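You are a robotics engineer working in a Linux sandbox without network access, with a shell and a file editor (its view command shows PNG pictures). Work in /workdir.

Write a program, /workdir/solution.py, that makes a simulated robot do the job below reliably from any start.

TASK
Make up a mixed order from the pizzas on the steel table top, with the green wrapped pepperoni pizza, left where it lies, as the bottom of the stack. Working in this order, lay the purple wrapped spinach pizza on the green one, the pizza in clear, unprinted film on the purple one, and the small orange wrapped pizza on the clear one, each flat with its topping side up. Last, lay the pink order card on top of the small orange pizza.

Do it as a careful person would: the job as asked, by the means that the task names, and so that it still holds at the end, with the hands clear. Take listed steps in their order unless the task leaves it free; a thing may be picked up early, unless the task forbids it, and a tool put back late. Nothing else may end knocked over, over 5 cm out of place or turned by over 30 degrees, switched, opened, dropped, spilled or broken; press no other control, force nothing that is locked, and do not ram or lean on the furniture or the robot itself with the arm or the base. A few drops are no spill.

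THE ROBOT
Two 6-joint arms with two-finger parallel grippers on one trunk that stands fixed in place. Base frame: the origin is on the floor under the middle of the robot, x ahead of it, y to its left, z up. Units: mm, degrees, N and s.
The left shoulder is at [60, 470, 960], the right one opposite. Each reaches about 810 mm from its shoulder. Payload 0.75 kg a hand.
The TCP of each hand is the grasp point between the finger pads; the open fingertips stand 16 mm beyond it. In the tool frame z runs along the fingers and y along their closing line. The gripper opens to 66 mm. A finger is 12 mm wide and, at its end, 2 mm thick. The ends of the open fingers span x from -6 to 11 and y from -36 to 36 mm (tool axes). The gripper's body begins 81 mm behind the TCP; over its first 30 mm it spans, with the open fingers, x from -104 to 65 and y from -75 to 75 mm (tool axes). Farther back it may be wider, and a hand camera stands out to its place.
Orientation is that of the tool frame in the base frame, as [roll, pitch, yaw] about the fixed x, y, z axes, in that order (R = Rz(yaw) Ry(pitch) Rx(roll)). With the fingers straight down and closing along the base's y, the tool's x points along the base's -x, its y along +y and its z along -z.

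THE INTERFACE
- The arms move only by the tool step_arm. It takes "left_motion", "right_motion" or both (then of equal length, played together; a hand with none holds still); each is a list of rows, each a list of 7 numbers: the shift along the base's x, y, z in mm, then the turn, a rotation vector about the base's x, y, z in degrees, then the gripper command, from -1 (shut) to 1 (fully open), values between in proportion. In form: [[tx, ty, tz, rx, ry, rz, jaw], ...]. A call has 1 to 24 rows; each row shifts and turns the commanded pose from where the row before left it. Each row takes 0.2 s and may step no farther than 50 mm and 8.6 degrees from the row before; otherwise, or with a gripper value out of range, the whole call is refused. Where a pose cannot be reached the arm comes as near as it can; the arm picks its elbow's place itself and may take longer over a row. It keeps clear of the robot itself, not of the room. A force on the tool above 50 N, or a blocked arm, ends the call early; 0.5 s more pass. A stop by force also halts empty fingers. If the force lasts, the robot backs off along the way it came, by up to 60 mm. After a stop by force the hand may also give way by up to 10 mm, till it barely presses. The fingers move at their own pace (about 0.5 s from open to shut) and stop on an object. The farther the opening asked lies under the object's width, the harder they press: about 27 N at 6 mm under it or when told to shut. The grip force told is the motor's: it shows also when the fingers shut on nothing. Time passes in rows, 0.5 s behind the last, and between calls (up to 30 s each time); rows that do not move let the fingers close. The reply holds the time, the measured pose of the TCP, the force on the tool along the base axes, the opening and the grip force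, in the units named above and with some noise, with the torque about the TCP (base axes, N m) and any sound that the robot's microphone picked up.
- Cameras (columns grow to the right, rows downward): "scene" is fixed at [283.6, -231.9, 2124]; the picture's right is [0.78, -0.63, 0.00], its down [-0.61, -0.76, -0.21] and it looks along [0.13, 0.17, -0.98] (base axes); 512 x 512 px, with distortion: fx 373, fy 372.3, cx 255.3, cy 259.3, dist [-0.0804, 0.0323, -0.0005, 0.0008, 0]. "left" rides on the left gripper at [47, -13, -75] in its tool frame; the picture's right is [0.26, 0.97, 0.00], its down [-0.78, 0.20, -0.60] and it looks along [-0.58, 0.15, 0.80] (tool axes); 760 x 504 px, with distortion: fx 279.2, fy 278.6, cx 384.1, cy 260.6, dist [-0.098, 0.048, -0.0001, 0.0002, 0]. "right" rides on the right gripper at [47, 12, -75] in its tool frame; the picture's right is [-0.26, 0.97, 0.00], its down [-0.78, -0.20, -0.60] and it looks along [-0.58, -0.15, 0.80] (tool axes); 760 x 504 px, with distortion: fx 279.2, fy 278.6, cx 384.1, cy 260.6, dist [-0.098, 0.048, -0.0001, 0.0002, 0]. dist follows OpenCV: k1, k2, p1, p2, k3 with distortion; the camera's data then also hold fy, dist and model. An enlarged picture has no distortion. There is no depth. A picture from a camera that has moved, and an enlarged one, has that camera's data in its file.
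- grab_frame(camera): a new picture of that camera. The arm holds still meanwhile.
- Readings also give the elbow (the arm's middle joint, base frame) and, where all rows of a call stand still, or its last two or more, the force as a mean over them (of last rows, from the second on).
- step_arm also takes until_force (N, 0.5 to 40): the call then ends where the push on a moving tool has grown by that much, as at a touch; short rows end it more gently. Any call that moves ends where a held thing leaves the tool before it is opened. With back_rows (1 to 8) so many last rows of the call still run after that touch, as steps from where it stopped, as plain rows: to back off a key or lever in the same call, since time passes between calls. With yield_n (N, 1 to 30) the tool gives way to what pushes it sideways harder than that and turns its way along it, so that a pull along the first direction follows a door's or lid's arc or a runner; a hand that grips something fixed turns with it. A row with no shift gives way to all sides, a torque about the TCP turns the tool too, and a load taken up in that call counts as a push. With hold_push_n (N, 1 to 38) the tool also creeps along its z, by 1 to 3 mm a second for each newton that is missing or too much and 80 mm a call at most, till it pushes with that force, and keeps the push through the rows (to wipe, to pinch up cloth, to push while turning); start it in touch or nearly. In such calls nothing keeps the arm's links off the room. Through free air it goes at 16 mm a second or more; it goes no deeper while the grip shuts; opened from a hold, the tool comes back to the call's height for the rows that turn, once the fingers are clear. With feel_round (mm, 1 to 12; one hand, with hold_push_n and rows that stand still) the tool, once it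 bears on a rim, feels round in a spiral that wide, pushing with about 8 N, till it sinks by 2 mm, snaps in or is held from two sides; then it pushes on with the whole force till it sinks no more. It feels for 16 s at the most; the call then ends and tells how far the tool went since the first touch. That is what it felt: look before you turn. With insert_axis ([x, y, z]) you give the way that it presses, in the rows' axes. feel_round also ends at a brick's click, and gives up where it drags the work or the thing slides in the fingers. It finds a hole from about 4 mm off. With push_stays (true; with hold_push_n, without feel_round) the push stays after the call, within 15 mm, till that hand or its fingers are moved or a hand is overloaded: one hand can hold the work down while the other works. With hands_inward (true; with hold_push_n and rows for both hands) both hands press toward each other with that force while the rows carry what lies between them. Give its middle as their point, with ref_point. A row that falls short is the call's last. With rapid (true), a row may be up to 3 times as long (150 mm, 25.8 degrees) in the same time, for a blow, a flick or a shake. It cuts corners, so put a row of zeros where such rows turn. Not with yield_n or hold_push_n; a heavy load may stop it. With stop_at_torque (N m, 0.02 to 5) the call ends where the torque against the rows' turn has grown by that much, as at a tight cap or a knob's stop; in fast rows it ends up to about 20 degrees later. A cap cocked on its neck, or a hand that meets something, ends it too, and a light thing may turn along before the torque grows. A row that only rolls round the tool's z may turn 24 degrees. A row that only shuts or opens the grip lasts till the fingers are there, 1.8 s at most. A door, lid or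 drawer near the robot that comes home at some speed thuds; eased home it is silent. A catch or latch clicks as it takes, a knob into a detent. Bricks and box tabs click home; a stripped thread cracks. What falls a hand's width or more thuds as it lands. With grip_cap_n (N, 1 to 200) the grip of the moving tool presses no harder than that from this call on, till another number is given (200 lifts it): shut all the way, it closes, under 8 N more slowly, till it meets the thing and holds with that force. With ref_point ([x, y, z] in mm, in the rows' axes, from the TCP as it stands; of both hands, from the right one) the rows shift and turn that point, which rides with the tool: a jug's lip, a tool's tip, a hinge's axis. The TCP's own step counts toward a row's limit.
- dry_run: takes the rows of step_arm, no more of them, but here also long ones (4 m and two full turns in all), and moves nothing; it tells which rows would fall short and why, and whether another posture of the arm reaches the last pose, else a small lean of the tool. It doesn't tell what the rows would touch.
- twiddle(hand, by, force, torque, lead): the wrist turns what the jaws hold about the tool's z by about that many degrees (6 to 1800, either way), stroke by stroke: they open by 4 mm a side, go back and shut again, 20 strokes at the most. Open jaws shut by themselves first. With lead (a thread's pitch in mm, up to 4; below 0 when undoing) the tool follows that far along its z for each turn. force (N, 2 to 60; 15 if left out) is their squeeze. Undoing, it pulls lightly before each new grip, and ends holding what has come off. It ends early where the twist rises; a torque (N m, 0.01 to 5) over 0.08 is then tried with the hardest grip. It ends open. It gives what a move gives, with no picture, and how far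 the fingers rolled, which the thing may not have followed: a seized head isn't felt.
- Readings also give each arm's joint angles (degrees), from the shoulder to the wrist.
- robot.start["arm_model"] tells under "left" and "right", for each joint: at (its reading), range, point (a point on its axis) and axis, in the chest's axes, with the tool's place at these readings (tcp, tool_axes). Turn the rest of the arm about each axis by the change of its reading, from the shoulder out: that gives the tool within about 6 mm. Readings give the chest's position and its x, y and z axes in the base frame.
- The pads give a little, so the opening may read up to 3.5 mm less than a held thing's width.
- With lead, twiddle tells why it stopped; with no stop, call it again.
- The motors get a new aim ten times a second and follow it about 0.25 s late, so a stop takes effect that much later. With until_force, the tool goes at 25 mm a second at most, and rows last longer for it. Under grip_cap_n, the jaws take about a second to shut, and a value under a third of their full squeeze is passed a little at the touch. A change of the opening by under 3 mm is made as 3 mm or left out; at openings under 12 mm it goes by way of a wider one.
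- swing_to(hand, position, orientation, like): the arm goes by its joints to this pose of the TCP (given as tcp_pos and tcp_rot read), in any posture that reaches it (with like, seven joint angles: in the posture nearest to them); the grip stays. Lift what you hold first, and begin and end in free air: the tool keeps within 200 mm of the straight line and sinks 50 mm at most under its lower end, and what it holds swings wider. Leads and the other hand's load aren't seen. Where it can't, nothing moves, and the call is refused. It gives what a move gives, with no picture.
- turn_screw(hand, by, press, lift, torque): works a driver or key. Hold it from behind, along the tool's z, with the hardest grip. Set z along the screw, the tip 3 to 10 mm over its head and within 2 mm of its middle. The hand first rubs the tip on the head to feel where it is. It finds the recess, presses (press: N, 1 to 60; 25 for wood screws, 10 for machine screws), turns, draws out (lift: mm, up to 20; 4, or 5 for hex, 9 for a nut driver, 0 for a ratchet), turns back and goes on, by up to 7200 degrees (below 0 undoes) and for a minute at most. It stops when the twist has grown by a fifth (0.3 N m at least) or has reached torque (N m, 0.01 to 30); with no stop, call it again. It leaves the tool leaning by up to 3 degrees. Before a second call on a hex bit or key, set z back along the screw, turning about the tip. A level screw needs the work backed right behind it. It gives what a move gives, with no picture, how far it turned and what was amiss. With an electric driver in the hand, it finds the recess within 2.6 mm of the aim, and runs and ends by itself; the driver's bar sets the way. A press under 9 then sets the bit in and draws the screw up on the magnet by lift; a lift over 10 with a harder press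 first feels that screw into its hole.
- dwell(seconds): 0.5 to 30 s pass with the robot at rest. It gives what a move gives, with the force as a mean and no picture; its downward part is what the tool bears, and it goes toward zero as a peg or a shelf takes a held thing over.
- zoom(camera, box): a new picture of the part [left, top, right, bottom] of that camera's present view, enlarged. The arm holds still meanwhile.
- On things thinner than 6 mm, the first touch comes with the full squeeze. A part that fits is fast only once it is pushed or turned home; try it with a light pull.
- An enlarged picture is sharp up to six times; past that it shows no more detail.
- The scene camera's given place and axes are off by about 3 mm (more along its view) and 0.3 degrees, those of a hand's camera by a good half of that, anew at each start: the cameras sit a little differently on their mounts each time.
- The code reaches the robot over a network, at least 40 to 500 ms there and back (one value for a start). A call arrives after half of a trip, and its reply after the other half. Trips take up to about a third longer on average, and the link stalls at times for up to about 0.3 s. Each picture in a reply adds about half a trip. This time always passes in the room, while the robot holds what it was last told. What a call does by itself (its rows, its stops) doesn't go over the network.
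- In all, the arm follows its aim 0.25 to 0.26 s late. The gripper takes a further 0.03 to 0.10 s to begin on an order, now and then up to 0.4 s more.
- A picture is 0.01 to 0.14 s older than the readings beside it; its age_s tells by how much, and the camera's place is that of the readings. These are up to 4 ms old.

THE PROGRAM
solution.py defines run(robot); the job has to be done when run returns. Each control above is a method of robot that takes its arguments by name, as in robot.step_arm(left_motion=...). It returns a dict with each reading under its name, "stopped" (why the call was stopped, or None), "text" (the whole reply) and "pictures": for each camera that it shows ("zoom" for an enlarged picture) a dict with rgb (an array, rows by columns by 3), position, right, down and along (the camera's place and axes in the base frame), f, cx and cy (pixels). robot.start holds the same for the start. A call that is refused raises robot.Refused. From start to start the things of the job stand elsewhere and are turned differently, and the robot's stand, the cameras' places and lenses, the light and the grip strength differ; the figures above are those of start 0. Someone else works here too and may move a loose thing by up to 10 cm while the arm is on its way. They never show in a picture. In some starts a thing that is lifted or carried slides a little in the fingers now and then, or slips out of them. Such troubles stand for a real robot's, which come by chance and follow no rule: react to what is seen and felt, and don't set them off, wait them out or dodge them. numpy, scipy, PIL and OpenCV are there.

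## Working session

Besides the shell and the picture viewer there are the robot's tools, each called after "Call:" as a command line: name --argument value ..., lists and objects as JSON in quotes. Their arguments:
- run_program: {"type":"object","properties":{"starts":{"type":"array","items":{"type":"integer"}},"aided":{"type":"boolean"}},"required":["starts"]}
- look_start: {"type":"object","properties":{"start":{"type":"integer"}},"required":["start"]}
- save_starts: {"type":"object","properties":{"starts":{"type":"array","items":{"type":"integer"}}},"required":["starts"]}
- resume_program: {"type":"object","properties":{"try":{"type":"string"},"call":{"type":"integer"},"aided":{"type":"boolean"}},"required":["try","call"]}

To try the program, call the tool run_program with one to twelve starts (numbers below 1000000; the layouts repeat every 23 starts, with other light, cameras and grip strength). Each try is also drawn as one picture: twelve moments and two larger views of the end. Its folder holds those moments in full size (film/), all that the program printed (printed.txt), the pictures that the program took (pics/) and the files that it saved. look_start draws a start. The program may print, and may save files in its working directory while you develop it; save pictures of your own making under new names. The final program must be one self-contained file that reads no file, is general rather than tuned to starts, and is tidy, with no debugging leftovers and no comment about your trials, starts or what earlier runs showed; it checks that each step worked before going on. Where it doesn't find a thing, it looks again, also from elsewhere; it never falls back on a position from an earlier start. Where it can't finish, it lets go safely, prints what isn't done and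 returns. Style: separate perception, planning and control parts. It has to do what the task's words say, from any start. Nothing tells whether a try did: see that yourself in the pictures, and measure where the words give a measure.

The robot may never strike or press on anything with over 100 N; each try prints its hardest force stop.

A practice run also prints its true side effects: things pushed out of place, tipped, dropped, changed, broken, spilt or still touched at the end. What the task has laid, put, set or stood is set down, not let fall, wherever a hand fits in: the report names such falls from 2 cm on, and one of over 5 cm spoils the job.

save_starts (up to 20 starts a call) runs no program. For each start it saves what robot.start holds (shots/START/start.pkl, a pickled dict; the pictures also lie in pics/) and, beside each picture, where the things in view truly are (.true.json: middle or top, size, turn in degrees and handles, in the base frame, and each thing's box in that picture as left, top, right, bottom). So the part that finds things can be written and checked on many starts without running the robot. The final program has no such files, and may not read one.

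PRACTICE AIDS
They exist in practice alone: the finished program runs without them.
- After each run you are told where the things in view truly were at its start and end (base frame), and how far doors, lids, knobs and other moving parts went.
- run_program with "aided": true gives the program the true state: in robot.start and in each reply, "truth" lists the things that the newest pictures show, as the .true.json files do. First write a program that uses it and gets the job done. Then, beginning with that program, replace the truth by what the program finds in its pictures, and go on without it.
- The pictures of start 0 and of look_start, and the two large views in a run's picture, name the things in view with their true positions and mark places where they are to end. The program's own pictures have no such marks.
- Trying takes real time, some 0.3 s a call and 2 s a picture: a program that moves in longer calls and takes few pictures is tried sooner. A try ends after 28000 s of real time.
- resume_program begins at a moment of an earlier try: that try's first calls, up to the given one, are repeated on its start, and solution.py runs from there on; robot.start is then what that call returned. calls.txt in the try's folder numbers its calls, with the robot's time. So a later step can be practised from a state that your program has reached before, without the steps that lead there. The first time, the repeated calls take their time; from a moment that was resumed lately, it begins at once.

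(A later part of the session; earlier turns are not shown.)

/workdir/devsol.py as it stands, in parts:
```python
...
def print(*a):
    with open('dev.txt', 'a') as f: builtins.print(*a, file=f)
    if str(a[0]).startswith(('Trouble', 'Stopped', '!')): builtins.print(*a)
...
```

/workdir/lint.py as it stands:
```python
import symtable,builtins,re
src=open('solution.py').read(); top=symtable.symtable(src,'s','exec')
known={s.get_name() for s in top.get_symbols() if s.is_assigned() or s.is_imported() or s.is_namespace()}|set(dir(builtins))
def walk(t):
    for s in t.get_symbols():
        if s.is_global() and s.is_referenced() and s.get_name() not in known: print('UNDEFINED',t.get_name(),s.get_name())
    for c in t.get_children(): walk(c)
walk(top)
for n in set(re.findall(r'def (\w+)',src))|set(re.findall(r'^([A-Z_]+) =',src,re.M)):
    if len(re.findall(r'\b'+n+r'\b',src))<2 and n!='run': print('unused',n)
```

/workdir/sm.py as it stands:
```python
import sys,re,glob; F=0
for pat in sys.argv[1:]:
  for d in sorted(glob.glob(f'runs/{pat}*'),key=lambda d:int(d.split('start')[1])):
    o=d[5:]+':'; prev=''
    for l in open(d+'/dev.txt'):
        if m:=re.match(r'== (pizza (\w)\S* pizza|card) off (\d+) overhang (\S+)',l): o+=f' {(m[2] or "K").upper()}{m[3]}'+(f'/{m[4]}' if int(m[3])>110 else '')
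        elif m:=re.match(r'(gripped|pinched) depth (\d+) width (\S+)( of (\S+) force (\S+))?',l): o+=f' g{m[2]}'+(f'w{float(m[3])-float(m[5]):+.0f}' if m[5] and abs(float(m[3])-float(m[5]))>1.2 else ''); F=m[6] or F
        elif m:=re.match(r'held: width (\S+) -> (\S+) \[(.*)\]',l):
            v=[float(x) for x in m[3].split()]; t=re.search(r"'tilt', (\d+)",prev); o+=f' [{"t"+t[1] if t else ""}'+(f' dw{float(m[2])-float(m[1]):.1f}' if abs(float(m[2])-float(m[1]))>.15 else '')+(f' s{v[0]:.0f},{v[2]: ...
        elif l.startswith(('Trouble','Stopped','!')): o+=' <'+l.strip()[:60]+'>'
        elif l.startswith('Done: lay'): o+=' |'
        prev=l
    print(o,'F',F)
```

Call:
run_program --starts '[32,35,47,52,48,76,20,23]' --aided true

```text
start 32: the program ran to its end; ended at 655 s after 384 calls; force stops 0; side effects: none; picture: runs/034_start32/film.png
truly, at the start (base frame, mm): wrapped pizza middle [685.0, 213.0, 912.0], turned 174.0 degrees; wrapped pizza middle [659.0, -69.0, 912.0], turned 174.0 degrees; clear-wrapped pizza middle [724.0, 520.0, 909.0], turned 170.0 degrees; small wrapped pizza middle [615.0, -355.0, 913.0], turned 174.0 degrees; order card middle [559.0, -513.0, 903.0], turned -96.0 degrees
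truly, at the end (base frame, mm): wrapped pizza middle [720.0, 211.0, 912.0], turned 173.0 degrees; wrapped pizza middle [659.0, -69.0, 912.0], turned 174.0 degrees; clear-wrapped pizza middle [724.0, 520.0, 909.0], turned 170.0 degrees; small wrapped pizza middle [615.0, -355.0, 913.0], turned 174.0 degrees; order card middle [559.0, -513.0, 903.0], turned -96.0 degrees; piece of crust middle [655.0, -649.0, 912.0]; scrap tub middle [653.0, -683.0, 942.0], turned -96.0 degrees; piece of crust middle [649.0, -716.0, 911.0]
! moved p 54
Stopped, as the step doesn't come to an end. Not done: lay the purple pizza on the green pizza; lay the clear-wrapped pizza on the purple pizza; lay the orange pizza on the clear-wrapped pizza; lay the order card on the orange pizza.

start 35: the program ran to its end; ended at 828 s after 397 calls; force stops 0; side effects: none; picture: runs/034_start35/film.png
truly, at the start (base frame, mm): wrapped pizza middle [602.0, 173.0, 909.0], turned -86.0 degrees; wrapped pizza middle [598.0, -125.0, 909.0], turned -180.0 degrees; clear-wrapped pizza middle [609.0, 480.0, 907.0], turned -98.0 degrees; small wrapped pizza middle [590.0, -422.0, 910.0], turned -180.0 degrees; order card middle [550.0, -585.0, 901.0], turned -90.0 degrees
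truly, at the end (base frame, mm): wrapped pizza middle [655.0, 174.0, 909.0], turned -82.0 degrees; wrapped pizza middle [598.0, -125.0, 909.0], turned -180.0 degrees; clear-wrapped pizza middle [609.0, 480.0, 907.0], turned -98.0 degrees; small wrapped pizza middle [590.0, -422.0, 910.0], turned -180.0 degrees; order card middle [550.0, -585.0, 901.0], turned -90.0 degrees; piece of crust middle [660.0, -711.0, 909.0]; scrap tub middle [661.0, -745.0, 939.0], turned -90.0 degrees; piece of crust middle [661.0, -778.0, 909.0]
! moved p 62
Stopped, as the step doesn't come to an end. Not done: lay the purple pizza on the green pizza; lay the clear-wrapped pizza on the purple pizza; lay the orange pizza on the clear-wrapped pizza; lay the order card on the orange pizza.

start 47: the program ran to its end; ended at 699 s after 396 calls; force stops 0; side effects: none; picture: runs/034_start47/film.png
truly, at the start (base frame, mm): wrapped pizza middle [636.0, 156.0, 904.0], turned -178.0 degrees; wrapped pizza middle [635.0, -154.0, 904.0], turned -178.0 degrees; clear-wrapped pizza middle [553.0, 537.0, 902.0], turned -54.0 degrees; small wrapped pizza middle [633.0, -449.0, 906.0], turned -178.0 degrees; order card middle [581.0, -615.0, 895.0], turned -88.0 degrees
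truly, at the end (base frame, mm): wrapped pizza middle [675.0, 159.0, 904.0], turned -178.0 degrees; wrapped pizza middle [635.0, -154.0, 904.0], turned -178.0 degrees; clear-wrapped pizza middle [553.0, 537.0, 902.0], turned -54.0 degrees; small wrapped pizza middle [633.0, -449.0, 906.0], turned -178.0 degrees; order card middle [581.0, -615.0, 895.0], turned -88.0 degrees; piece of crust middle [701.0, -728.0, 903.0]; scrap tub middle [702.0, -762.0, 933.0], turned -88.0 degrees
! moved p 48
Stopped, as the step doesn't come to an end. Not done: lay the purple pizza on the green pizza; lay the clear-wrapped pizza on the purple pizza; lay the orange pizza on the clear-wrapped pizza; lay the order card on the orange pizza.

start 52: the program ran to its end; ended at 734 s after 396 calls; force stops 0; side effects: none; picture: runs/034_start52/film.png
truly, at the start (base frame, mm): wrapped pizza middle [615.0, 185.0, 904.0], turned 176.0 degrees; wrapped pizza middle [592.0, -119.0, 904.0], turned 176.0 degrees; clear-wrapped pizza middle [585.0, 488.0, 902.0], turned 176.0 degrees; small wrapped pizza middle [566.0, -418.0, 905.0], turned 176.0 degrees; order card middle [503.0, -569.0, 895.0], turned -94.0 degrees
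truly, at the end (base frame, mm): wrapped pizza middle [665.0, 183.0, 904.0], turned 176.0 degrees; wrapped pizza middle [592.0, -119.0, 904.0], turned 176.0 degrees; clear-wrapped pizza middle [585.0, 488.0, 902.0], turned 176.0 degrees; small wrapped pizza middle [566.0, -418.0, 905.0], turned 176.0 degrees; order card middle [503.0, -569.0, 895.0], turned -94.0 degrees; piece of crust middle [603.0, -703.0, 904.0]; scrap tub middle [601.0, -736.0, 934.0], turned -94.0 degrees; piece of crust middle [599.0, -770.0, 903.0]
! moved p 66
Stopped, as the step doesn't come to an end. Not done: lay the purple pizza on the green pizza; lay the clear-wrapped pizza on the purple pizza; lay the orange pizza on the clear-wrapped pizza; lay the order card on the orange pizza.

start 48: the program ran to its end; ended at 627 s after 379 calls; force stops 0; side effects: none; picture: runs/034_start48/film.png
truly, at the start (base frame, mm): wrapped pizza middle [625.0, 167.0, 905.0], turned 176.0 degrees; wrapped pizza middle [600.0, -107.0, 905.0], turned 176.0 degrees; clear-wrapped pizza middle [657.0, 479.0, 903.0], turned 78.0 degrees; small wrapped pizza middle [568.0, -403.0, 906.0], turned 176.0 degrees; order card middle [515.0, -561.0, 897.0], turned -94.0 degrees
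truly, at the end (base frame, mm): wrapped pizza middle [661.0, 163.0, 905.0], turned 176.0 degrees; wrapped pizza middle [600.0, -107.0, 905.0], turned 176.0 degrees; clear-wrapped pizza middle [657.0, 479.0, 903.0], turned 78.0 degrees; small wrapped pizza middle [568.0, -403.0, 906.0], turned 176.0 degrees; order card middle [515.0, -561.0, 897.0], turned -94.0 degrees; piece of crust middle [614.0, -696.0, 905.0]; scrap tub middle [612.0, -730.0, 935.0], turned -94.0 degrees; piece of crust middle [610.0, -763.0, 905.0]
! moved p 84
Stopped, as the step doesn't come to an end. Not done: lay the purple pizza on the green pizza; lay the clear-wrapped pizza on the purple pizza; lay the orange pizza on the clear-wrapped pizza; lay the order card on the orange pizza.

start 76: the program ran to its end; ended at 508 s after 238 calls; force stops 4, the hardest at 50 N; side effects: none; picture: runs/034_start76/film.png
truly, at the start (base frame, mm): wrapped pizza middle [716.0, 224.0, 902.0], turned 179.0 degrees; wrapped pizza middle [697.0, -86.0, 902.0], turned 179.0 degrees; clear-wrapped pizza middle [652.0, 526.0, 899.0], turned 179.0 degrees; small wrapped pizza middle [677.0, -380.0, 903.0], turned 179.0 degrees; order card middle [620.0, -534.0, 893.0], turned -91.0 degrees
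truly, at the end (base frame, mm): wrapped pizza middle [805.0, 216.0, 902.0], turned 179.0 degrees; wrapped pizza middle [697.0, -86.0, 902.0], turned 179.0 degrees; clear-wrapped pizza middle [652.0, 526.0, 899.0], turned 179.0 degrees; small wrapped pizza middle [677.0, -380.0, 903.0], turned 179.0 degrees; order card middle [620.0, -534.0, 893.0], turned -91.0 degrees; piece of crust middle [728.0, -663.0, 901.0]; scrap tub middle [727.0, -696.0, 931.0], turned -91.0 degrees
! moved p 89
Trouble: the left arm stopped: stopped in row 3 (left hand): the force on the tool passed its limit at 50 N (the readings are from after the stop); the commanded pose is now the measured one
Trouble: the left arm stopped: stopped in row 3 (left hand): the force on the tool passed its limit at 50 N (the readings are from after the stop); the commanded pose is now the measured one
Trouble: the left arm stopped: stopped in row 3 (left hand): the force on the tool passed its limit at 50 N (the readings are from after the stop); the commanded pose is now the measured one
Trouble: the left arm stopped: stopped in row 3 (left hand): the force on the tool passed its limit at 50 N (the readings are from after the stop); the commanded pose is now the measured one
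Stopped, as the left arm stopped: stopped in row 3 (left hand): the force on the tool passed its limit at 50 N (the readings are from after the stop); the commanded pose is now the measured one. Not done: lay the purple pizza on the green pizza; lay the clear-wrapped pizza on the purple pizza; lay the orange pizza on the clear-wrapped pizza; lay the order card on the orange pizza.

start 20: the program ran to its end; ended at 635 s after 459 calls; force stops 0; side effects: order card on the floor; order card was dropped, not set down; picture: runs/034_start20/film.png
truly, at the start (base frame, mm): wrapped pizza middle [663.0, 253.0, 917.0], turned -176.0 degrees; wrapped pizza middle [673.0, -57.0, 917.0], turned -176.0 degrees; clear-wrapped pizza middle [572.0, 548.0, 914.0], turned -176.0 degrees; small wrapped pizza middle [680.0, -352.0, 918.0], turned -176.0 degrees; order card middle [638.0, -511.0, 908.0], turned -86.0 degrees
truly, at the end (base frame, mm): wrapped pizza middle [672.0, -55.0, 939.0], turned 167.0 degrees; wrapped pizza middle [673.0, -57.0, 917.0], turned -176.0 degrees; clear-wrapped pizza middle [672.0, -55.0, 959.0], turned 157.0 degrees; small wrapped pizza middle [670.0, -58.0, 978.0], turned -157.0 degrees; order card middle [211.0, -661.0, 7.0], turned -128.0 degrees; piece of crust middle [756.0, -629.0, 916.0]; scrap tub middle [759.0, -662.0, 946.0], turned -86.0 degrees
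! moved p 67
! moved c 145
Trouble: the right hand is held 15 mm off its aim
! dropped None high 0.74
! heard thud 488.5
Trouble: sabotage
Trouble: the card isn't to be seen on the table
Trouble: the card isn't to be seen on the table
Trouble: the card isn't to be seen on the table
Stopped, as the card isn't to be seen on the table. Not done: lay the order card on the orange pizza.

start 23: the program ran to its end; ended at 510 s after 435 calls; force stops 0; side effects: none; picture: runs/034_start23/film.png
truly, at the start (base frame, mm): wrapped pizza middle [595.0, 200.0, 907.0], turned 177.0 degrees; wrapped pizza middle [580.0, -104.0, 907.0], turned 177.0 degrees; clear-wrapped pizza middle [559.0, 502.0, 905.0], turned 177.0 degrees; small wrapped pizza middle [560.0, -404.0, 909.0], turned 177.0 degrees; order card middle [500.0, -556.0, 898.0], turned -93.0 degrees
truly, at the end (base frame, mm): wrapped pizza middle [583.0, -105.0, 929.0], turned 155.0 degrees; wrapped pizza middle [580.0, -104.0, 907.0], turned 177.0 degrees; clear-wrapped pizza middle [580.0, -102.0, 948.0], turned 160.0 degrees; small wrapped pizza middle [579.0, -101.0, 967.0], turned -158.0 degrees; order card middle [587.0, -99.0, 979.0], turned -93.0 degrees; piece of crust middle [604.0, -687.0, 907.0]; scrap tub middle [602.0, -721.0, 937.0], turned -93.0 degrees; piece of crust middle [601.0, -754.0, 906.0]
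! moved p 95
! moved c 118
! dropped o high 0.31
Trouble: sabotage
! dropped None high 0.52
Trouble: sabotage
```

```bash
cd /workdir && cp final_031.py solution.py && python3 sm.py 034
```

```text
034_start20: <! moved p 67> P320/-24 P315/26 g19 P317/81 g68 [t2] [t1] P75 P3 | <! moved c 145> C621/-33 C614/25 g18 C615/77 g66 [t1] [t2] [t1] C76 C3 | O297/48 g41 O298/69 g59 [t2] <Trouble: the right hand is held 15 mm off its aim> O300/70 g59 [t2] [t1] O86 O1 | K461/24.2 g11 K463/32.9 g16 <! dropped None high 0.74> <! heard thud 488.5> <Trouble: sabotage> <Trouble: the card isn't to be seen on the table> <Trouble: the card isn't to be seen on the table> <Trouble: the card isn't to be seen on the table> <Stopped, as the card isn't to be seen on the table. Not done> F 33.5
034_start23: <! moved p 95> P320/-37 P309/28 g21 P310/77 g66 [t2] [t2] P74 P1 | <! moved c 118> C601/-12 C599/25 g18 C598/76 g65 [t2] [t2] [t2] C76 C2 | O301/46 g39 O304/67 g57 [t2] <! dropped o high 0.31> <Trouble: sabotage> O213/80 O208/81 g57w+2 [t2 dw-1.8 s-20,0] [t2 dw-1.8] O83 O1 | K460/10.3 K462/24.1 g16 <! dropped None high 0.52> <Trouble: sabotage> K221/-5.3 K242/40.9 g16 K8 | F 32.2
034_start32: <! moved p 54> P288/-1 P287/4 P287/4 P287/5 P287/7 P287/7 P287/8 P287/9 P287/9 P287/10 P287/10 P287/11 P286/11 P287/12 P287/13 P287/14 P287/15 P287/16 P287/17 P286/17 <Stopped, as the step doesn't come to an end. Not done: lay t> F 32.2
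034_start35: <! moved p 62> P305/-8 P304/-6 P304/-6 P304/-6 P304/-5 P304/-5 P304/-5 P304/-5 P304/-5 P304/-5 P304/-5 P304/-5 P304/-5 P304/-5 P304/-5 P304/-5 P304/-4 P304/-4 P304/-4 P304/-4 <Stopped, as the step doesn't come to an end. Not done: lay t> F 32.2
034_start47: <! moved p 48> P315/-3 P315/-1 P315/-1 P315/-1 P315/-1 P315/-0 P315/0 P315/1 P315/1 P315/2 P315/2 P315/2 P315/2 P315/3 P315/3 P315/3 P315/3 P315/3 P315/4 P315/4 <Stopped, as the step doesn't come to an end. Not done: lay t> F 32.2
034_start48: <! moved p 84> P288/-32 P279/11 P279/10 P279/12 P279/11 P278/11 P278/11 P278/12 P278/12 P278/13 P277/12 P277/12 P277/12 P277/12 P276/11 P276/11 P276/13 P277/14 P276/15 P276/15 <Stopped, as the step doesn't come to an end. Not done: lay t> F 32.2
034_start52: <! moved p 66> P312/-11 P311/-2 P311/-1 P311/-1 P311/-1 P311/0 P311/1 P311/1 P311/2 P311/2 P311/2 P311/3 P311/3 P311/3 P311/4 P311/4 P311/5 P311/5 P310/5 P310/6 <Stopped, as the step doesn't come to an end. Not done: lay t> F 32.2
034_start76: <! moved p 89> P328/-50 P320/-29 P320/-34 P320/-39 <Trouble: the left arm stopped: stopped in row 3 (left hand):> P321/-42 <Trouble: the left arm stopped: stopped in row 3 (left hand):> P321/-43 <Trouble: the left arm stopped: stopped in row 3 (left hand):> P321/-44 P321/-46 <Trouble: the left arm stopped: stopped in row 3 (left hand):> <Stopped, as the left arm stopped: stopped in row 3 (left han> F 32.2
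```

```bash
cd /workdir && grep -B16 -A3 "held 15 mm" runs/034_start20/dev.txt | cut -c1-250; grep -B6 -A8 "dropped None" runs/034_start20/dev.txt | cut -c1-200; python3 - <<'E'
import glob,re,numpy as np
M=[]
for f in glob.glob('runs/0[23][89234]_*/dev.txt'):
    if f[5:8]<'028': continue
    for l in open(f):
        m=re.match(r'  \d+ (\w) T .* err \[(.*?)\].* w ([\d.]+)',l)
        if m:
            e=np.array(m[2].split(),float); M.append((np.linalg.norm(e).round(1),f[5:16],m[1],e.tolist(),m[3]))
M.sort(reverse=True); print(len(M)); [print(m) for m in M[:14]]
E
```

```text
  360 r F [ 593. -361.  929.] err [ 0.1  0.1 -1.2] q [ 16  28 125  14 -64  86] w 66.0 
gripped depth 41 width 21.9 of 22.1 force 33.3 [ 593.6 -360.7  921.5] [('small', [680.0, -352.0, 919.0], -176.0, 1), ('order', [638.0, -511.0, 907.0], -86.0, 0)]
  366 r F [ 574. -362.  929.] err [-0.4  0.  -8.2] q [ 17  27 130  15 -66  86] w 21.9 
  372 r T [ 521. -366.  929.] err [ 0.2  0.4 -1.8] q [ 19  22 140  17 -73  87] w 66.0 
seen clear-wrapped pizza [670.8 -57.9 958.3] R 146.9 (0.9,) ('err', [1.8, -0.9, -0.7], 146.5, 'tilt', 0)
seen orange pizza [ 661.5 -355.6  916.7] R 130.2 (1.0,) ('err', [2.5, -2.6, -1.3], 130.0, 'tilt', 1)
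== pizza orange pizza off 298 overhang 69
  374 r T [ 492. -368.  929.] err [ 0.9 -0.9 -1.4] q [ 21  20 146  18 -77  88] w 66.0 
seen orange pizza [ 661.5 -355.7  916.7] R 130.2 (1.0,) ('err', [2.5, -2.7, -1.3], 130.0, 'tilt', 1)
  379 r F [ 590. -361.  929.] err [-0.3  0.3 -2.5] q [ 16  28 126  15 -65  86] w 66.0 
gripped depth 59 width 21.9 of 22.1 force 33.3 [ 590.5 -360.6  920.3] [('small', [659.0, -354.0, 919.0], -176.0, 1), ('order', [630.0, -515.0, 907.0], -80.0, 0)]
  384 r F [ 590. -361.  937.] err [-1.  -1.1 -4.7] q [ 16  28 126  14 -68  86] w 21.9 
seen orange pizza [ 660.1 -358.2  931. ] R 130.2 (0.95,) ('err', [2.1, -3.2, -3.0], 130.0, 'tilt', 2)
held: width 21.9 -> 21.9 [-1.1  0.  -0.1]
seen clear-wrapped pizza [670.8 -57.9 958.3] R 146.9 (0.91,) ('err', [1.8, -0.9, -0.7], 146.5, 'tilt', 0)
  388 r T [ 590. -361. 1006.] err [  0.6  -1.4 -14.9] q [ 16  18 126  16 -56  82] w 21.9 
Trouble: the right hand is held 15 mm off its aim
trouble [ 590.7 -362.1  990.9] [('wrapp', [672.0, -55.0, 939.0], 167.0, 0), ('wrapp', [673.0, -57.0, 917.0], -176.0, 0), ('clear', [669.0, -57.0, 959.0], 158.0, 0), ('small', [660.0, -355.0, 991.0], -176.0, 1), ('order', [630.0, -515.0, 907.0], -80.0
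9, 92.8]
right_wrist_force: [-3.1, -0.2, -21.4]
  472 r F [ 601. -521.  910.] err [-0.6  1.  -0.5] q [-12  31 125 -16 -67  99] w 66.0 
pinched depth 16 width 1.2 [ 601.1 -519.7  907.3] [('order', [621.0, -517.0, 908.0], -80.0, 1)]
  475 r F [ 601. -521.  930.] err [-0.8 -0.  -2. ] q [-12  28 125 -17 -64 100] w 1.2 
seen card [ 621.9 -521.5  927.6]  (array([1., 1.]), np.float64(0.96)) ('err', [1.9, -3.5, -0.4], 63.5, 'tilt', 1)
  480 r T [ 638. -486. 1040.] err [-1.   1.8  0.4] q [ 10  13  97 110 -35  -3] w 1.2 
  485 r T [ 637. -173. 1040.] err [-1.6  2.   2.1] q [ 38  27  74 120 -40 -14] w 1.2 
! dropped None high 0.74
  488 r F [ 561. -170. 1080.] err [ 0.4  1.8 -0.6] q [ 44  15  86 118 -46 -10] w 40.2 {'heard': 'thud'}
! heard thud 488.5
  490 r T [ 561. -170. 1110.] err [-0.5  1.2  0. ] q [ 45  14  82 123 -49 -16] w 40.2 
Trouble: sabotage
trouble [ 560.3 -169.4 1111.1] [('wrapp', [672.0, -55.0, 939.0], 167.0, 0), ('wrapp', [673.0, -57.0, 917.0], -176.0, 0), ('clear', [672.0, -55.0, 959.0], 157.0, 0), ('small', [670.0, -58.0, 978.0], -1
orce: [2.0, 2.7, -6.8]
right_mean force: [0.31, 1.0, -7.74]
right_torque: [-0.05, -0.08, 0.03]
3398
(np.float64(15.0), '034_start20', 'r', [0.6, -1.4, -14.9], '21.9')
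(np.float64(12.3), '029_start35', 'l', [-0.5, -0.9, -12.3], '20.6')
(np.float64(12.0), '028_start77', 'l', [-2.3, 1.0, -11.7], '21.1')
(np.float64(10.4), '028_start35', 'l', [-0.4, -0.6, -10.4], '20.3')
(np.float64(10.2), '028_start47', 'l', [-2.5, -0.1, -9.9], '23.1')
(np.float64(10.0), '028_start48', 'l', [-2.0, -3.1, -9.3], '20.3')
(np.float64(9.8), '032_start48', 'l', [-1.0, -0.4, -9.7], '20.3')
(np.float64(9.8), '029_start48', 'l', [-1.8, -1.6, -9.5], '20.3')
(np.float64(9.6), '029_start47', 'l', [-1.7, 0.4, -9.4], '23.1')
(np.float64(9.1), '034_start20', 'l', [-1.9, 0.5, -8.9], '21.9')
(np.float64(8.4), '029_start52', 'l', [-0.5, -0.2, -8.4], '22.0')
(np.float64(8.4), '029_start35', 'l', [-1.2, -0.0, -8.3], '15.4')
(np.float64(8.3), '034_start52', 'l', [-0.8, -4.0, 7.2], '13.9')
(np.float64(8.0), '032_start20', 'r', [-0.6, -1.0, -7.9], '23.1')
```

```bash
cd /workdir && ls && wc -l src/* && cat build.sh ed.py && diff <(cat final_031.py) solution.py && echo same
```

```text
__pycache__
base.py
build.sh
cal1.py
cal2.py
cal3.py
cf.pkl
cf.py
cf2.py
dev.py
devhooks.py
devsol.py
e1.py
e2.py
e3.py
e_edge.py
ed.py
exp1.py
fg.py
fg2.py
fg3.py
final_031.py
fr.py
fr2.py
fr3.py
fr4.py
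ft.py
ft2.py
lint.py
loc1.py
m1.py
m2.py
m3.py
m4.py
match_dev.py
mm.py
mont.py
mont2.py
p1.py
p2.py
p3.py
p4.py
p5.py
pics
rl.py
runs
sab1.py
sab2.py
sab3.py
shots
show.py
sm.py
solution.py
src
src_028
start0
t1.py
t2.py
t3.py
util.py
xs.py
   31 src/a_head.py
  164 src/b_geom.py
  347 src/c_perc.py
   76 src/d_calib.py
  347 src/e_plan.py
  171 src/f_ctrl.py
  455 src/g_job.py
 1591 total
#!/bin/sh
cd /workdir
if [ "$1" = final ]; then cat src/[a-y]_*.py | grep -v '#DEV$' > solution.py; else cat src/[a-y]_*.py devhooks.py $2 > solution.py; fi
python3 -m py_compile solution.py; date
python3 lint.py
def sub(f,*pairs):
    s=open('src/'+f).read()
    for a,b in zip(pairs[::2],pairs[1::2]):
        assert s.count(a)==1,(f,s.count(a),a)
        s=s.replace(a,b)
    open('src/'+f,'w').write(s)
def between(f,a,b,new):
    s=open('src/'+f).read(); i=s.index(a); j=s.index(b,i) if b else len(s)
    open('src/'+f,'w').write(s[:i]+new+s[j:])
same
```

```bash
cd /workdir && cat src/g_job.py
```

```text
# ------------------------------------------------------------------ the job

WORK_MIDDLE, WORK_REACH = (700, 0), (300, 800)      # the area in front of the robot that is searched
PIZZA_WEIGHT = 4.2          # N
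CENTRED = 10.0              # a pizza this near the middle of the one below needs no more pushing
ASKEW = 20.0                # one this far off it can't be left so
# For the calibration: the pizza's place in the row, counted from the hand's side, then the
# hand's yaw outward from the arm's line, its pitch and its roll.
CALIBRATION_VIEWS = ((0, 0, 5, 0), (0, 25, 25, -30), (0, 20, 0, 50), (1, 35, 30, 40), (1, 15, 0, 0), (2, 30, 5, 0))


class Job:
    def __init__(self, robot):
        self.robot = robot
        self.calibration = Calibration({hand: Chain(robot.start, hand) for hand in HANDS})
        self.arms = {hand: Arm(robot, hand, self.calibration) for hand in HANDS}
        self.camera = SceneCamera(robot)
        self.world = World(Table(np.array([500, 0, WORKTOP_HEIGHT]), heading(0)), {})
        self.drags = Counter()  # how often each thing has been dragged
        self.busy = None        # the arm that is away from its rest
        self.way_down = []      # poses that lead a held thing back onto the table

    # -------- looking

    def zoom(self, centre, reach):
        return self.calibration.scene(self.camera.zoom(centre, reach))

    def overview(self):
        return self.calibration.scene(self.camera.whole())

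    def look_at(self, hand, point, side=15, pitch=10, roll=0):
        """Point a hand's camera at a point; returns the arm, or None if it can't get there."""
        move = self.approach(view_moves(self.arms[hand].reach, point, side, pitch, roll), FULL_OPENING)
        return move and self.arms[hand]

    def views(self):
        """Pictures to search in: the whole scene, enlarged parts of it, then views from the hands."""
        table = self.world.table
        spots = [table.point + table.inward * 100 + table.along * aside for aside in (0, -280, 280, -560, 560)]
        self.rest()
        yield self.overview()
        for spot in spots:
            yield self.zoom(spot, 310)
        for spot in spots:
            arm = self.look_at(self.reaches(spot)[0].hand, spot)
            if arm:
                picture = self.calibration.hand_view(arm.hand, arm.joints, arm.picture())
                self.rest()
                yield picture

    def glance(self, pizza, reach=45):
        """The pizza, if it is within `reach` of where it is expected."""
        picture = self.zoom(pizza.top, pizza.radius + reach + 10)
        return dev_seen(  #DEV
            find_pizza(picture, pizza.kind, pizza.top, reach, pizza.radius))  #DEV
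        return find_pizza(picture, pizza.kind, pizza.top, reach, pizza.radius)

    def search(self, kind, floors, pictures):
        """A pizza that lies flat anywhere over the table, at one of the heights `floors`."""
        radius = self.world.pizzas[kind].radius if kind in self.world.pizzas else None
        for picture in pictures:
            for floor in floors:
                top = at_height(WORK_MIDDLE, floor + kind.thickness * (radius or np.mean(kind.radii)))
                pizza = find_pizza(picture, kind, top, WORK_REACH, radius)
                pizza = pizza and self.glance(pizza)
                if pizza:
                    return pizza
        return None

    def find_row(self):
        """Find the four pizzas and the table's edge."""
        z, row = self.calibration.table_z, []
        for kind in STACK_ORDER:
            row.append(self.search(kind, [z], self.views()))
            if row[-1] is None:
                raise Trouble(f"the {kind.name} isn't to be seen")
        table = find_table(self.overview(), row, z)
        if table is None:
            raise Trouble("the table's edge isn't to be seen")
        table = trace_table([self.zoom(pizza.top, pizza.radius + 60) for pizza in row], table, row)
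        self.world = World(table, dict(zip(STACK_ORDER, row)))

    def calibrate(self, hand):
        """Look at the pizzas from several postures, and fit the calibration to what is seen."""
        for place, side, pitch, roll in CALIBRATION_VIEWS:
            pizza = sorted(self.world.pizzas.values(), key=lambda pizza: -SIDE[hand] * pizza.top[1])[place]
            arm = self.look_at(hand, pizza.top, side, pitch, roll)
            if arm is None:
                continue
            top = at_height(pizza.top, self.calibration.table_z + pizza.thickness)
            raw, close = self.camera.zoom(top, pizza.radius + 30), arm.picture()
            overhead = self.calibration.scene(raw)
            pizza = find_pizza(overhead, pizza.kind, top, 110, pizza.radius)
            matched = pizza and match_top(overhead, self.calibration.hand_view(hand, arm.joints, close),
                                          pizza.top, pizza.radius)
            print('view', hand, place, pizza and pizza.kind.name, matched and len(matched[0]))  #DEV
            if matched:
                self.world.pizzas[pizza.kind] = pizza
                rays = (matched[0] - overhead.position) @ overhead.axes
                self.calibration.add(Sighting(hand, arm.joints, raw, rays, close, matched[1], pizza.thickness))
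        if self.calibration.count(hand) < 3:
            raise Trouble(f"the {hand} camera's pictures don't match those from above")

    def survey(self):
        for arm in self.arms.values():
            self.busy = arm
            self.rest()
        self.find_row()
        for hand in reversed(HANDS):
            if self.calibration.count(hand) < 3:
                self.calibrate(hand)
        self.find_row()
        dev_calib(self)  #DEV
        with suppress(Trouble):
            self.locate_card(self.world.pizzas[GREEN])
        return True

    def slide(self, points, z):
        """Points seen from above, moved along their lines of sight to another height."""
        return self.calibration.scene(self.camera.frame).slide(points, z)

    def locate(self, kind, base):
        """Find a pizza on the table, on `base` or leaning on it, and note where it is."""
        known = self.world.pizzas[kind]
        seen = self.glance(known) or self.search(kind, [self.world.table.z, base.top[2]], self.views())
        if seen is None:
            raise Trouble(f"the {kind.name} isn't to be seen")
        top = seen.top
        for _ in range(2):
            top = self.slide(top, self.world.floor(top, base, known.radius) + known.thickness)
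        self.world.pizzas[kind] = replace(known, top=top)
        if abs(top[2] - seen.top[2]) > 3: dev_seen(self.world.pizzas[kind])  #DEV
        return self.world.pizzas[kind]

    def follow(self, kind):
        """Note where the stack's top pizza is now; a covered one stays as it was last seen."""
        known = self.world.pizzas[kind]
        covered = any(other.top[2] > known.top[2] and level_distance(other.top, known.top) < known.radius
                      for other in self.world.pizzas.values())
        seen = not covered and self.glance(known, 110)
        if seen:
            self.world.pizzas[kind] = replace(known, top=seen.top)
        return self.world.pizzas[kind]

    def glance_card(self, near):
        return dev_seen(  #DEV
            find_card(self.zoom(near, 130), near, 50))  #DEV
        return find_card(self.zoom(near, 130), near, 50)

    def search_card(self):
        for picture in self.views():
            card = find_card(picture, at_height(WORK_MIDDLE, self.world.table.z), WORK_REACH)
            card = card and self.glance_card(card.middle)
            if card and (card.whole or self.world.table.depth(card.middle) > 0):
                return card
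        raise Trouble("the card isn't to be seen on the table")

    def locate_card(self, base):
        """Find the card, on the table or on `base`, and note where it is."""
        card = self.world.card and self.glance_card(self.world.card.middle)
        if not (card and card.whole):
            card = self.search_card()
        self.world.card = Card(self.slide(card.corners, self.world.floor(card.middle, base) + CARD_THICKNESS))
        return self.world.card

    # -------- moving

    def approach(self, moves, opening):
        """Take a hand to the beginning of the first move that can be made, and return that move."""
        for move in moves:
            arm = self.arms[move.hand]
            route = arm.reach.route(arm.joints, move.poses, self.world)
            if route:
                if self.busy is not arm:
                    self.rest()
                self.busy = arm
                arm.grip(opening)
                if arm.travel(route):
                    return move
        return None

    def rest(self):
        """Take the hand that is at work up and back to its rest."""
        arm, table = self.busy, self.world.table
        if arm is None:
            return
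        posture = rest_posture(arm.reach, table)
        if not (arm.command_known and self.approach([Move(arm.hand, [arm.reach.pose(posture)])], FULL_OPENING)):
            arm.move(arm.reach.way_up(arm.joints, table.z + SAFE_HEIGHT), free=False)
            halfway = (arm.joints + posture) / 2 - [0, 15, 0, 0, 0, 0]
            if not (arm.swing(posture) or arm.swing(halfway) and arm.swing(posture)):
                raise Trouble(f"the {arm.hand} arm finds no way back to its rest")
        self.busy = None

    def reaches(self, point):
        """Both arms' reaches, the one nearer to the point first."""
        return sorted((arm.reach for arm in self.arms.values()),
                      key=lambda reach: level_distance(point, reach.chain.shoulder))

    def let_go(self):
        """After trouble: set down what is still held, and take the hand clear."""
        arm, way_down, self.way_down = self.busy, self.way_down, []
        if arm is None:
            return
        with suppress(Trouble):
            arm.move([arm.pose], free=False)
        with suppress(Trouble):
            if arm.holding and way_down:
                arm.move(way_down, 10, free=False)
        for _ in range(3):
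            with suppress(Trouble):
                arm.load = (0.0, 0.0)
                if arm.holding:
                    arm.release()
                way_out = arm.reach.way_out(arm.joints, 20 if arm.opening == 0 else 0)
                arm.move(way_out[:1], 15, free=False)
                arm.grip(max(arm.opening, DRAG_OPENING))
                arm.move(way_out[1:], 15, free=False)
                self.rest()
                return
        raise Trouble(f"the {arm.hand} hand doesn't come clear")

    def drag(self, spots, shift, force, step):
        """Press the fingertips on a thing and slide it; False if no arm can."""
        move = self.approach(drag_moves(self.reaches(spots[0]), self.world, spots, shift), DRAG_OPENING)
        if move is None:
            return False
        arm, (_, on, moved, off) = self.busy, move.poses
        arm.move([on], 5, free=False)
        arm.press_along(moved, force, step)
        dev_truth(self, 'dragged %s %s' % (shift, arm.reading[arm.hand + '_wrist_force']))  #DEV
        arm.move([off], 8, free=False)
        self.rest()
        return True

    def drag_to_edge(self, thing, name, spots, overhang, force):
        """Drag a thing till it overhangs the table; a repeat goes slowly, so that the fingertips slip less."""
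        self.drags[name] += 1
        if not self.drag(spots, way_to_edge(self.world, thing, overhang), force, 6 if self.drags[name] == 1 else 0.8):
            raise Trouble(f"no arm reaches the {name}")

    def pull(self, pulled, clear):
        """Slide the gripped thing over the table, and leave it there."""
        self.busy.move([pulled], 4, free=False)
        self.busy.release()
        self.busy.move([clear], 12)

    # -------- the pizzas

    def sound_top(self, kind):
        """The stack's top pizza; None if it has been moved, and is being put right first."""
        top, place = self.follow(kind), STACK_ORDER.index(kind)
        askew = place and level_distance(top.top, self.world.pizzas[STACK_ORDER[place - 1]].top) > ASKEW
        return None if askew and not self.stack_pizza(kind) else top

    def stack_pizza(self, kind):
        """Do the next thing toward having a pizza on the stack; True once it is seen there."""
        base = self.sound_top(STACK_ORDER[STACK_ORDER.index(kind) - 1])
        if base is None:
            return False
        dev_sabotage(self, 'before', kind)  #DEV
        pizza = self.locate(kind, base)
        off_middle = level_distance(pizza.top, base.top)
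        print('== pizza', kind.name, 'off %.0f overhang %.0f' % (off_middle, pizza.radius - self.world.table.depth(pizza.top)))  #DEV
        if off_middle < CENTRED:
            return True
        if off_middle < base.radius - 15:
            spots, shift = press_spots(self.world, pizza), at_height(base.top - pizza.top, 0)
            return not (self.push(pizza, base.top) or off_middle > ASKEW and self.drag(spots, shift, 2, 6))
        if self.take_pizza(pizza):
            self.lay_pizza(pizza, base)
        return False

    def push(self, pizza, target):
        """Push a pizza by its rim till its middle is over `target`; False if no arm can."""
        reaches = sorted(self.reaches(pizza.top), key=lambda reach: self.arms[reach.hand] is not self.busy)
        move = self.approach(push_moves(reaches, self.world, pizza, target), 0)
        if move is None:
            return False
        self.busy.move(move.poses[1:2], 5, free=False)
        self.world.pizzas[pizza.kind] = replace(pizza, top=at_height(target, pizza.top[2]))
        self.busy.move(move.poses[2:], 12)
        return True

    def take_pizza(self, pizza):
        """Clamp a pizza's rim; False if it had moved, or first had to come farther over the edge."""
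        depth = GRIP_SHARE * pizza.radius
        move = self.approach((move for reach in self.reaches(pizza.top)
                              for move in grip_moves(reach.hand, self.world, pizza, depth, 12, EDGE_GAP)
                              if move.depth > 12), FULL_OPENING)
        if move is None:
            self.drag_to_edge(pizza, pizza.kind.name, press_spots(self.world, pizza), 35, 10)
            return False
        arm, (_, grip, *pull) = self.busy, move.poses
        seen = self.glance(pizza)
        if seen is None or level_distance(seen.top, pizza.top) > 5:
            return False
        arm.move([grip], 8, free=False)
        arm.grip(pizza.thickness + 8, pizza.thickness + 2, 0)
        dev_truth(self, 'gripped depth %.0f width %.1f of %.1f force %.1f' % (move.depth, arm.width, pizza.thickness, arm.reading[arm.hand + '_grip_force']))  #DEV
        if not -7 < arm.width - pizza.thickness < 12:
            raise Trouble(f"the fingers closed to {arm.width:.0f} mm, not on the {pizza.kind.name}")
        if pull:
            self.pull(*pull)
        return not pull

    def check_hold(self, hold, width):
        """The hold on a pizza as it is seen and felt now; `width` was the opening before the lift."""
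        arm = self.busy
        expected = hold.pizza_at(arm.pose)
        seen = self.glance(expected, 70)
        print('held: width %.1f -> %.1f' % (width, arm.width), seen and (seen.top - expected.top) @ arm.pose.rot)  #DEV
        if not arm.holding:
            raise Trouble(f"the {expected.kind.name} has slipped out of the fingers")
        return Hold(replace(expected, top=(seen or expected).top), arm.pose, arm.width - width)

    def plan_lay(self, hold, base):
        arm = self.busy
        for move in lay_moves(arm.hand, self.world, arm.aim, hold, base):
            if arm.reach.path(arm.joints, move.poses):
                return move.poses
        raise Trouble("the stack is out of the arm's reach")

    def lay_pizza(self, pizza, base):
        """Carry the clamped pizza low along the table's edge, then over the stack, and set it down."""
        arm = self.busy
        hold, width, grip = Hold(pizza, arm.pose), arm.width, arm.aim
        arm.load, self.way_down = (PIZZA_WEIGHT, pizza.radius - hold.depth + TIP), [grip]
        arm.move([Pose(grip.tip + UP * 8, hand_rot(arm.hand, yaw_of(grip.ahead), hold.pitch))], 5, free=False)
        hold = self.check_hold(hold, width)
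        beside = self.plan_lay(hold, base)[0]
        if hold.firm and level_distance(beside.tip, grip.tip) > 20:
            dev_sabotage(self, 'low', pizza.kind, beside)  #DEV
            arm.move([beside], 20)
            self.way_down = [Pose(at_height(beside.tip, grip.tip[2]), grip.rot)]
            hold = self.check_hold(hold, width)
        if not hold.firm:
            raise Trouble(f"the {pizza.kind.name} has slid in the fingers")
        base = self.follow(base.kind)
        beside, raised, above, _ = self.plan_lay(hold, base)
        self.way_down[:0] = [raised, beside]
        dev_sabotage(self, 'high', pizza.kind, raised, above)  #DEV
        arm.move([beside, raised, above], 15)
        hold = self.check_hold(hold, width)
        above, down = self.plan_lay(hold, base)[2:]
        arm.move([above, down], 4, free=False)
        dev_truth(self, 'down')  #DEV
        self.way_down = []
        arm.release()
        self.world.pizzas[pizza.kind] = hold.pizza_at(down)
        arm.move([down.shifted(-down.ahead * (hold.depth + 18))], 10, free=False)

    # -------- the card

    def place_card(self):
        """Do the next thing toward having the card on the stack; True once it is seen there."""
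        base = self.sound_top(ORANGE)
        if base is None:
            return False
        dev_sabotage(self, 'before', None)  #DEV
        card = self.locate_card(base)
        off_middle = level_distance(card.middle, base.top)
        print('== card off %.0f overhang %.1f' % (off_middle, -self.world.table.depth(card.corners).min()))  #DEV
        if off_middle < base.radius:
            return True
        if self.take_card(card):
            self.lay_card(card, base)
        return False

    def take_card(self, card):
        """Pinch the card's edge; False if it had moved, or first had to come farther over the edge."""
        least, gap = (10, EDGE_GAP) if self.drags["card"] < 2 else (5, 3)   # a shallow pinch is the last resort
        move = self.approach((move for reach in self.reaches(card.middle)
                              for move in grip_moves(reach.hand, self.world, card, PINCH_DEPTH, 2, gap)
                              if move.depth > least and card.whole), FULL_OPENING)
        if move is None:
            away = heading(yaw_of(card.middle - self.world.pizzas[GREEN].top))
            spots = [card.middle + away * card.extent(away) * share for share in (0, 0.35, 0.7)]
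            self.drag_to_edge(card, "card", spots, PINCH_DEPTH + EDGE_GAP + 4, 4)
            return False
        arm, (_, pinch, *pull) = self.busy, move.poses
        seen = self.glance_card(card.middle)
        if seen is None or level_distance(seen.middle, card.middle) > 4:
            return False
        arm.move([pinch], 6, free=False)
        arm.grip(0)
        dev_truth(self, 'pinched depth %.0f width %.1f' % (move.depth, arm.width))  #DEV
        if not arm.holding:
            arm.release()
            raise Trouble("the fingers shut beside the card")
        if pull:
            self.pull(*pull)
        return not pull

    def lay_card(self, card, base):
        arm = self.busy
        self.way_down = [arm.aim.shifted(UP * 20), arm.aim]
        arm.move(self.way_down[:1], 6, free=False)
        seen = self.glance_card(card.middle + UP * 20)
        if not arm.holding:
            raise Trouble("the card didn't come along with the hand")
        if not (seen and seen.whole):
            seen = Card(card.corners + UP * 20)
        move = next((move for move in card_moves(arm.reach, arm.pose, seen, base)
                     if arm.reach.path(arm.joints, move.poses)), None)
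        if move is None:
            raise Trouble("the stack's top is out of the arm's reach")
        *carry, dip, down, out, up = move.poses
        self.way_down[:0] = carry[-2::-1]
        dev_sabotage(self, 'high', None, *carry[-2:])  #DEV
        arm.move(carry, 18)
        arm.move([dip], 5, free=False)
        dev_truth(self, 'dip')  #DEV
        self.way_down, self.world.card = [], None
        arm.grip(CARD_OPENING)
        arm.move([down], 4, free=False)
        dev_truth(self, 'down')  #DEV
        arm.move([out, up], 6, free=False)

    # -------- the whole

    def work_at(self, step):
        """Repeat a step until it sees its work done; after trouble, clear up and begin it anew."""
        troubles = 0
        for _ in range(20):
            try:
                if step():
                    return
            except (Trouble, self.robot.Refused) as trouble:
                print(f"Trouble: {trouble}")
                dev_truth(self, 'trouble', 'scene')  #DEV
                self.let_go()
                troubles += 1
                if troubles > 3:
                    raise
        self.let_go()
        raise Trouble("the step doesn't come to an end")


def run(robot):
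    dev_start(robot)  #DEV
    job = Job(robot)
    steps = [("find the pizzas and the table", job.survey)]
    for base, kind in zip(STACK_ORDER, STACK_ORDER[1:]):
        steps.append((f"lay the {kind.name} on the {base.name}", lambda kind=kind: job.stack_pizza(kind)))
    steps.append(("lay the order card on the orange pizza", job.place_card))
    try:
        while steps:
            job.work_at(steps[0][1])
            print(f"Done: {steps.pop(0)[0]}.")
        job.rest()
    except (Trouble, robot.Refused) as trouble:
        print(f"Stopped, as {trouble}. Not done: {'; '.join(name for name, _ in steps)}.")
    finally:  #DEV
        dev_end(job)  #DEV
```

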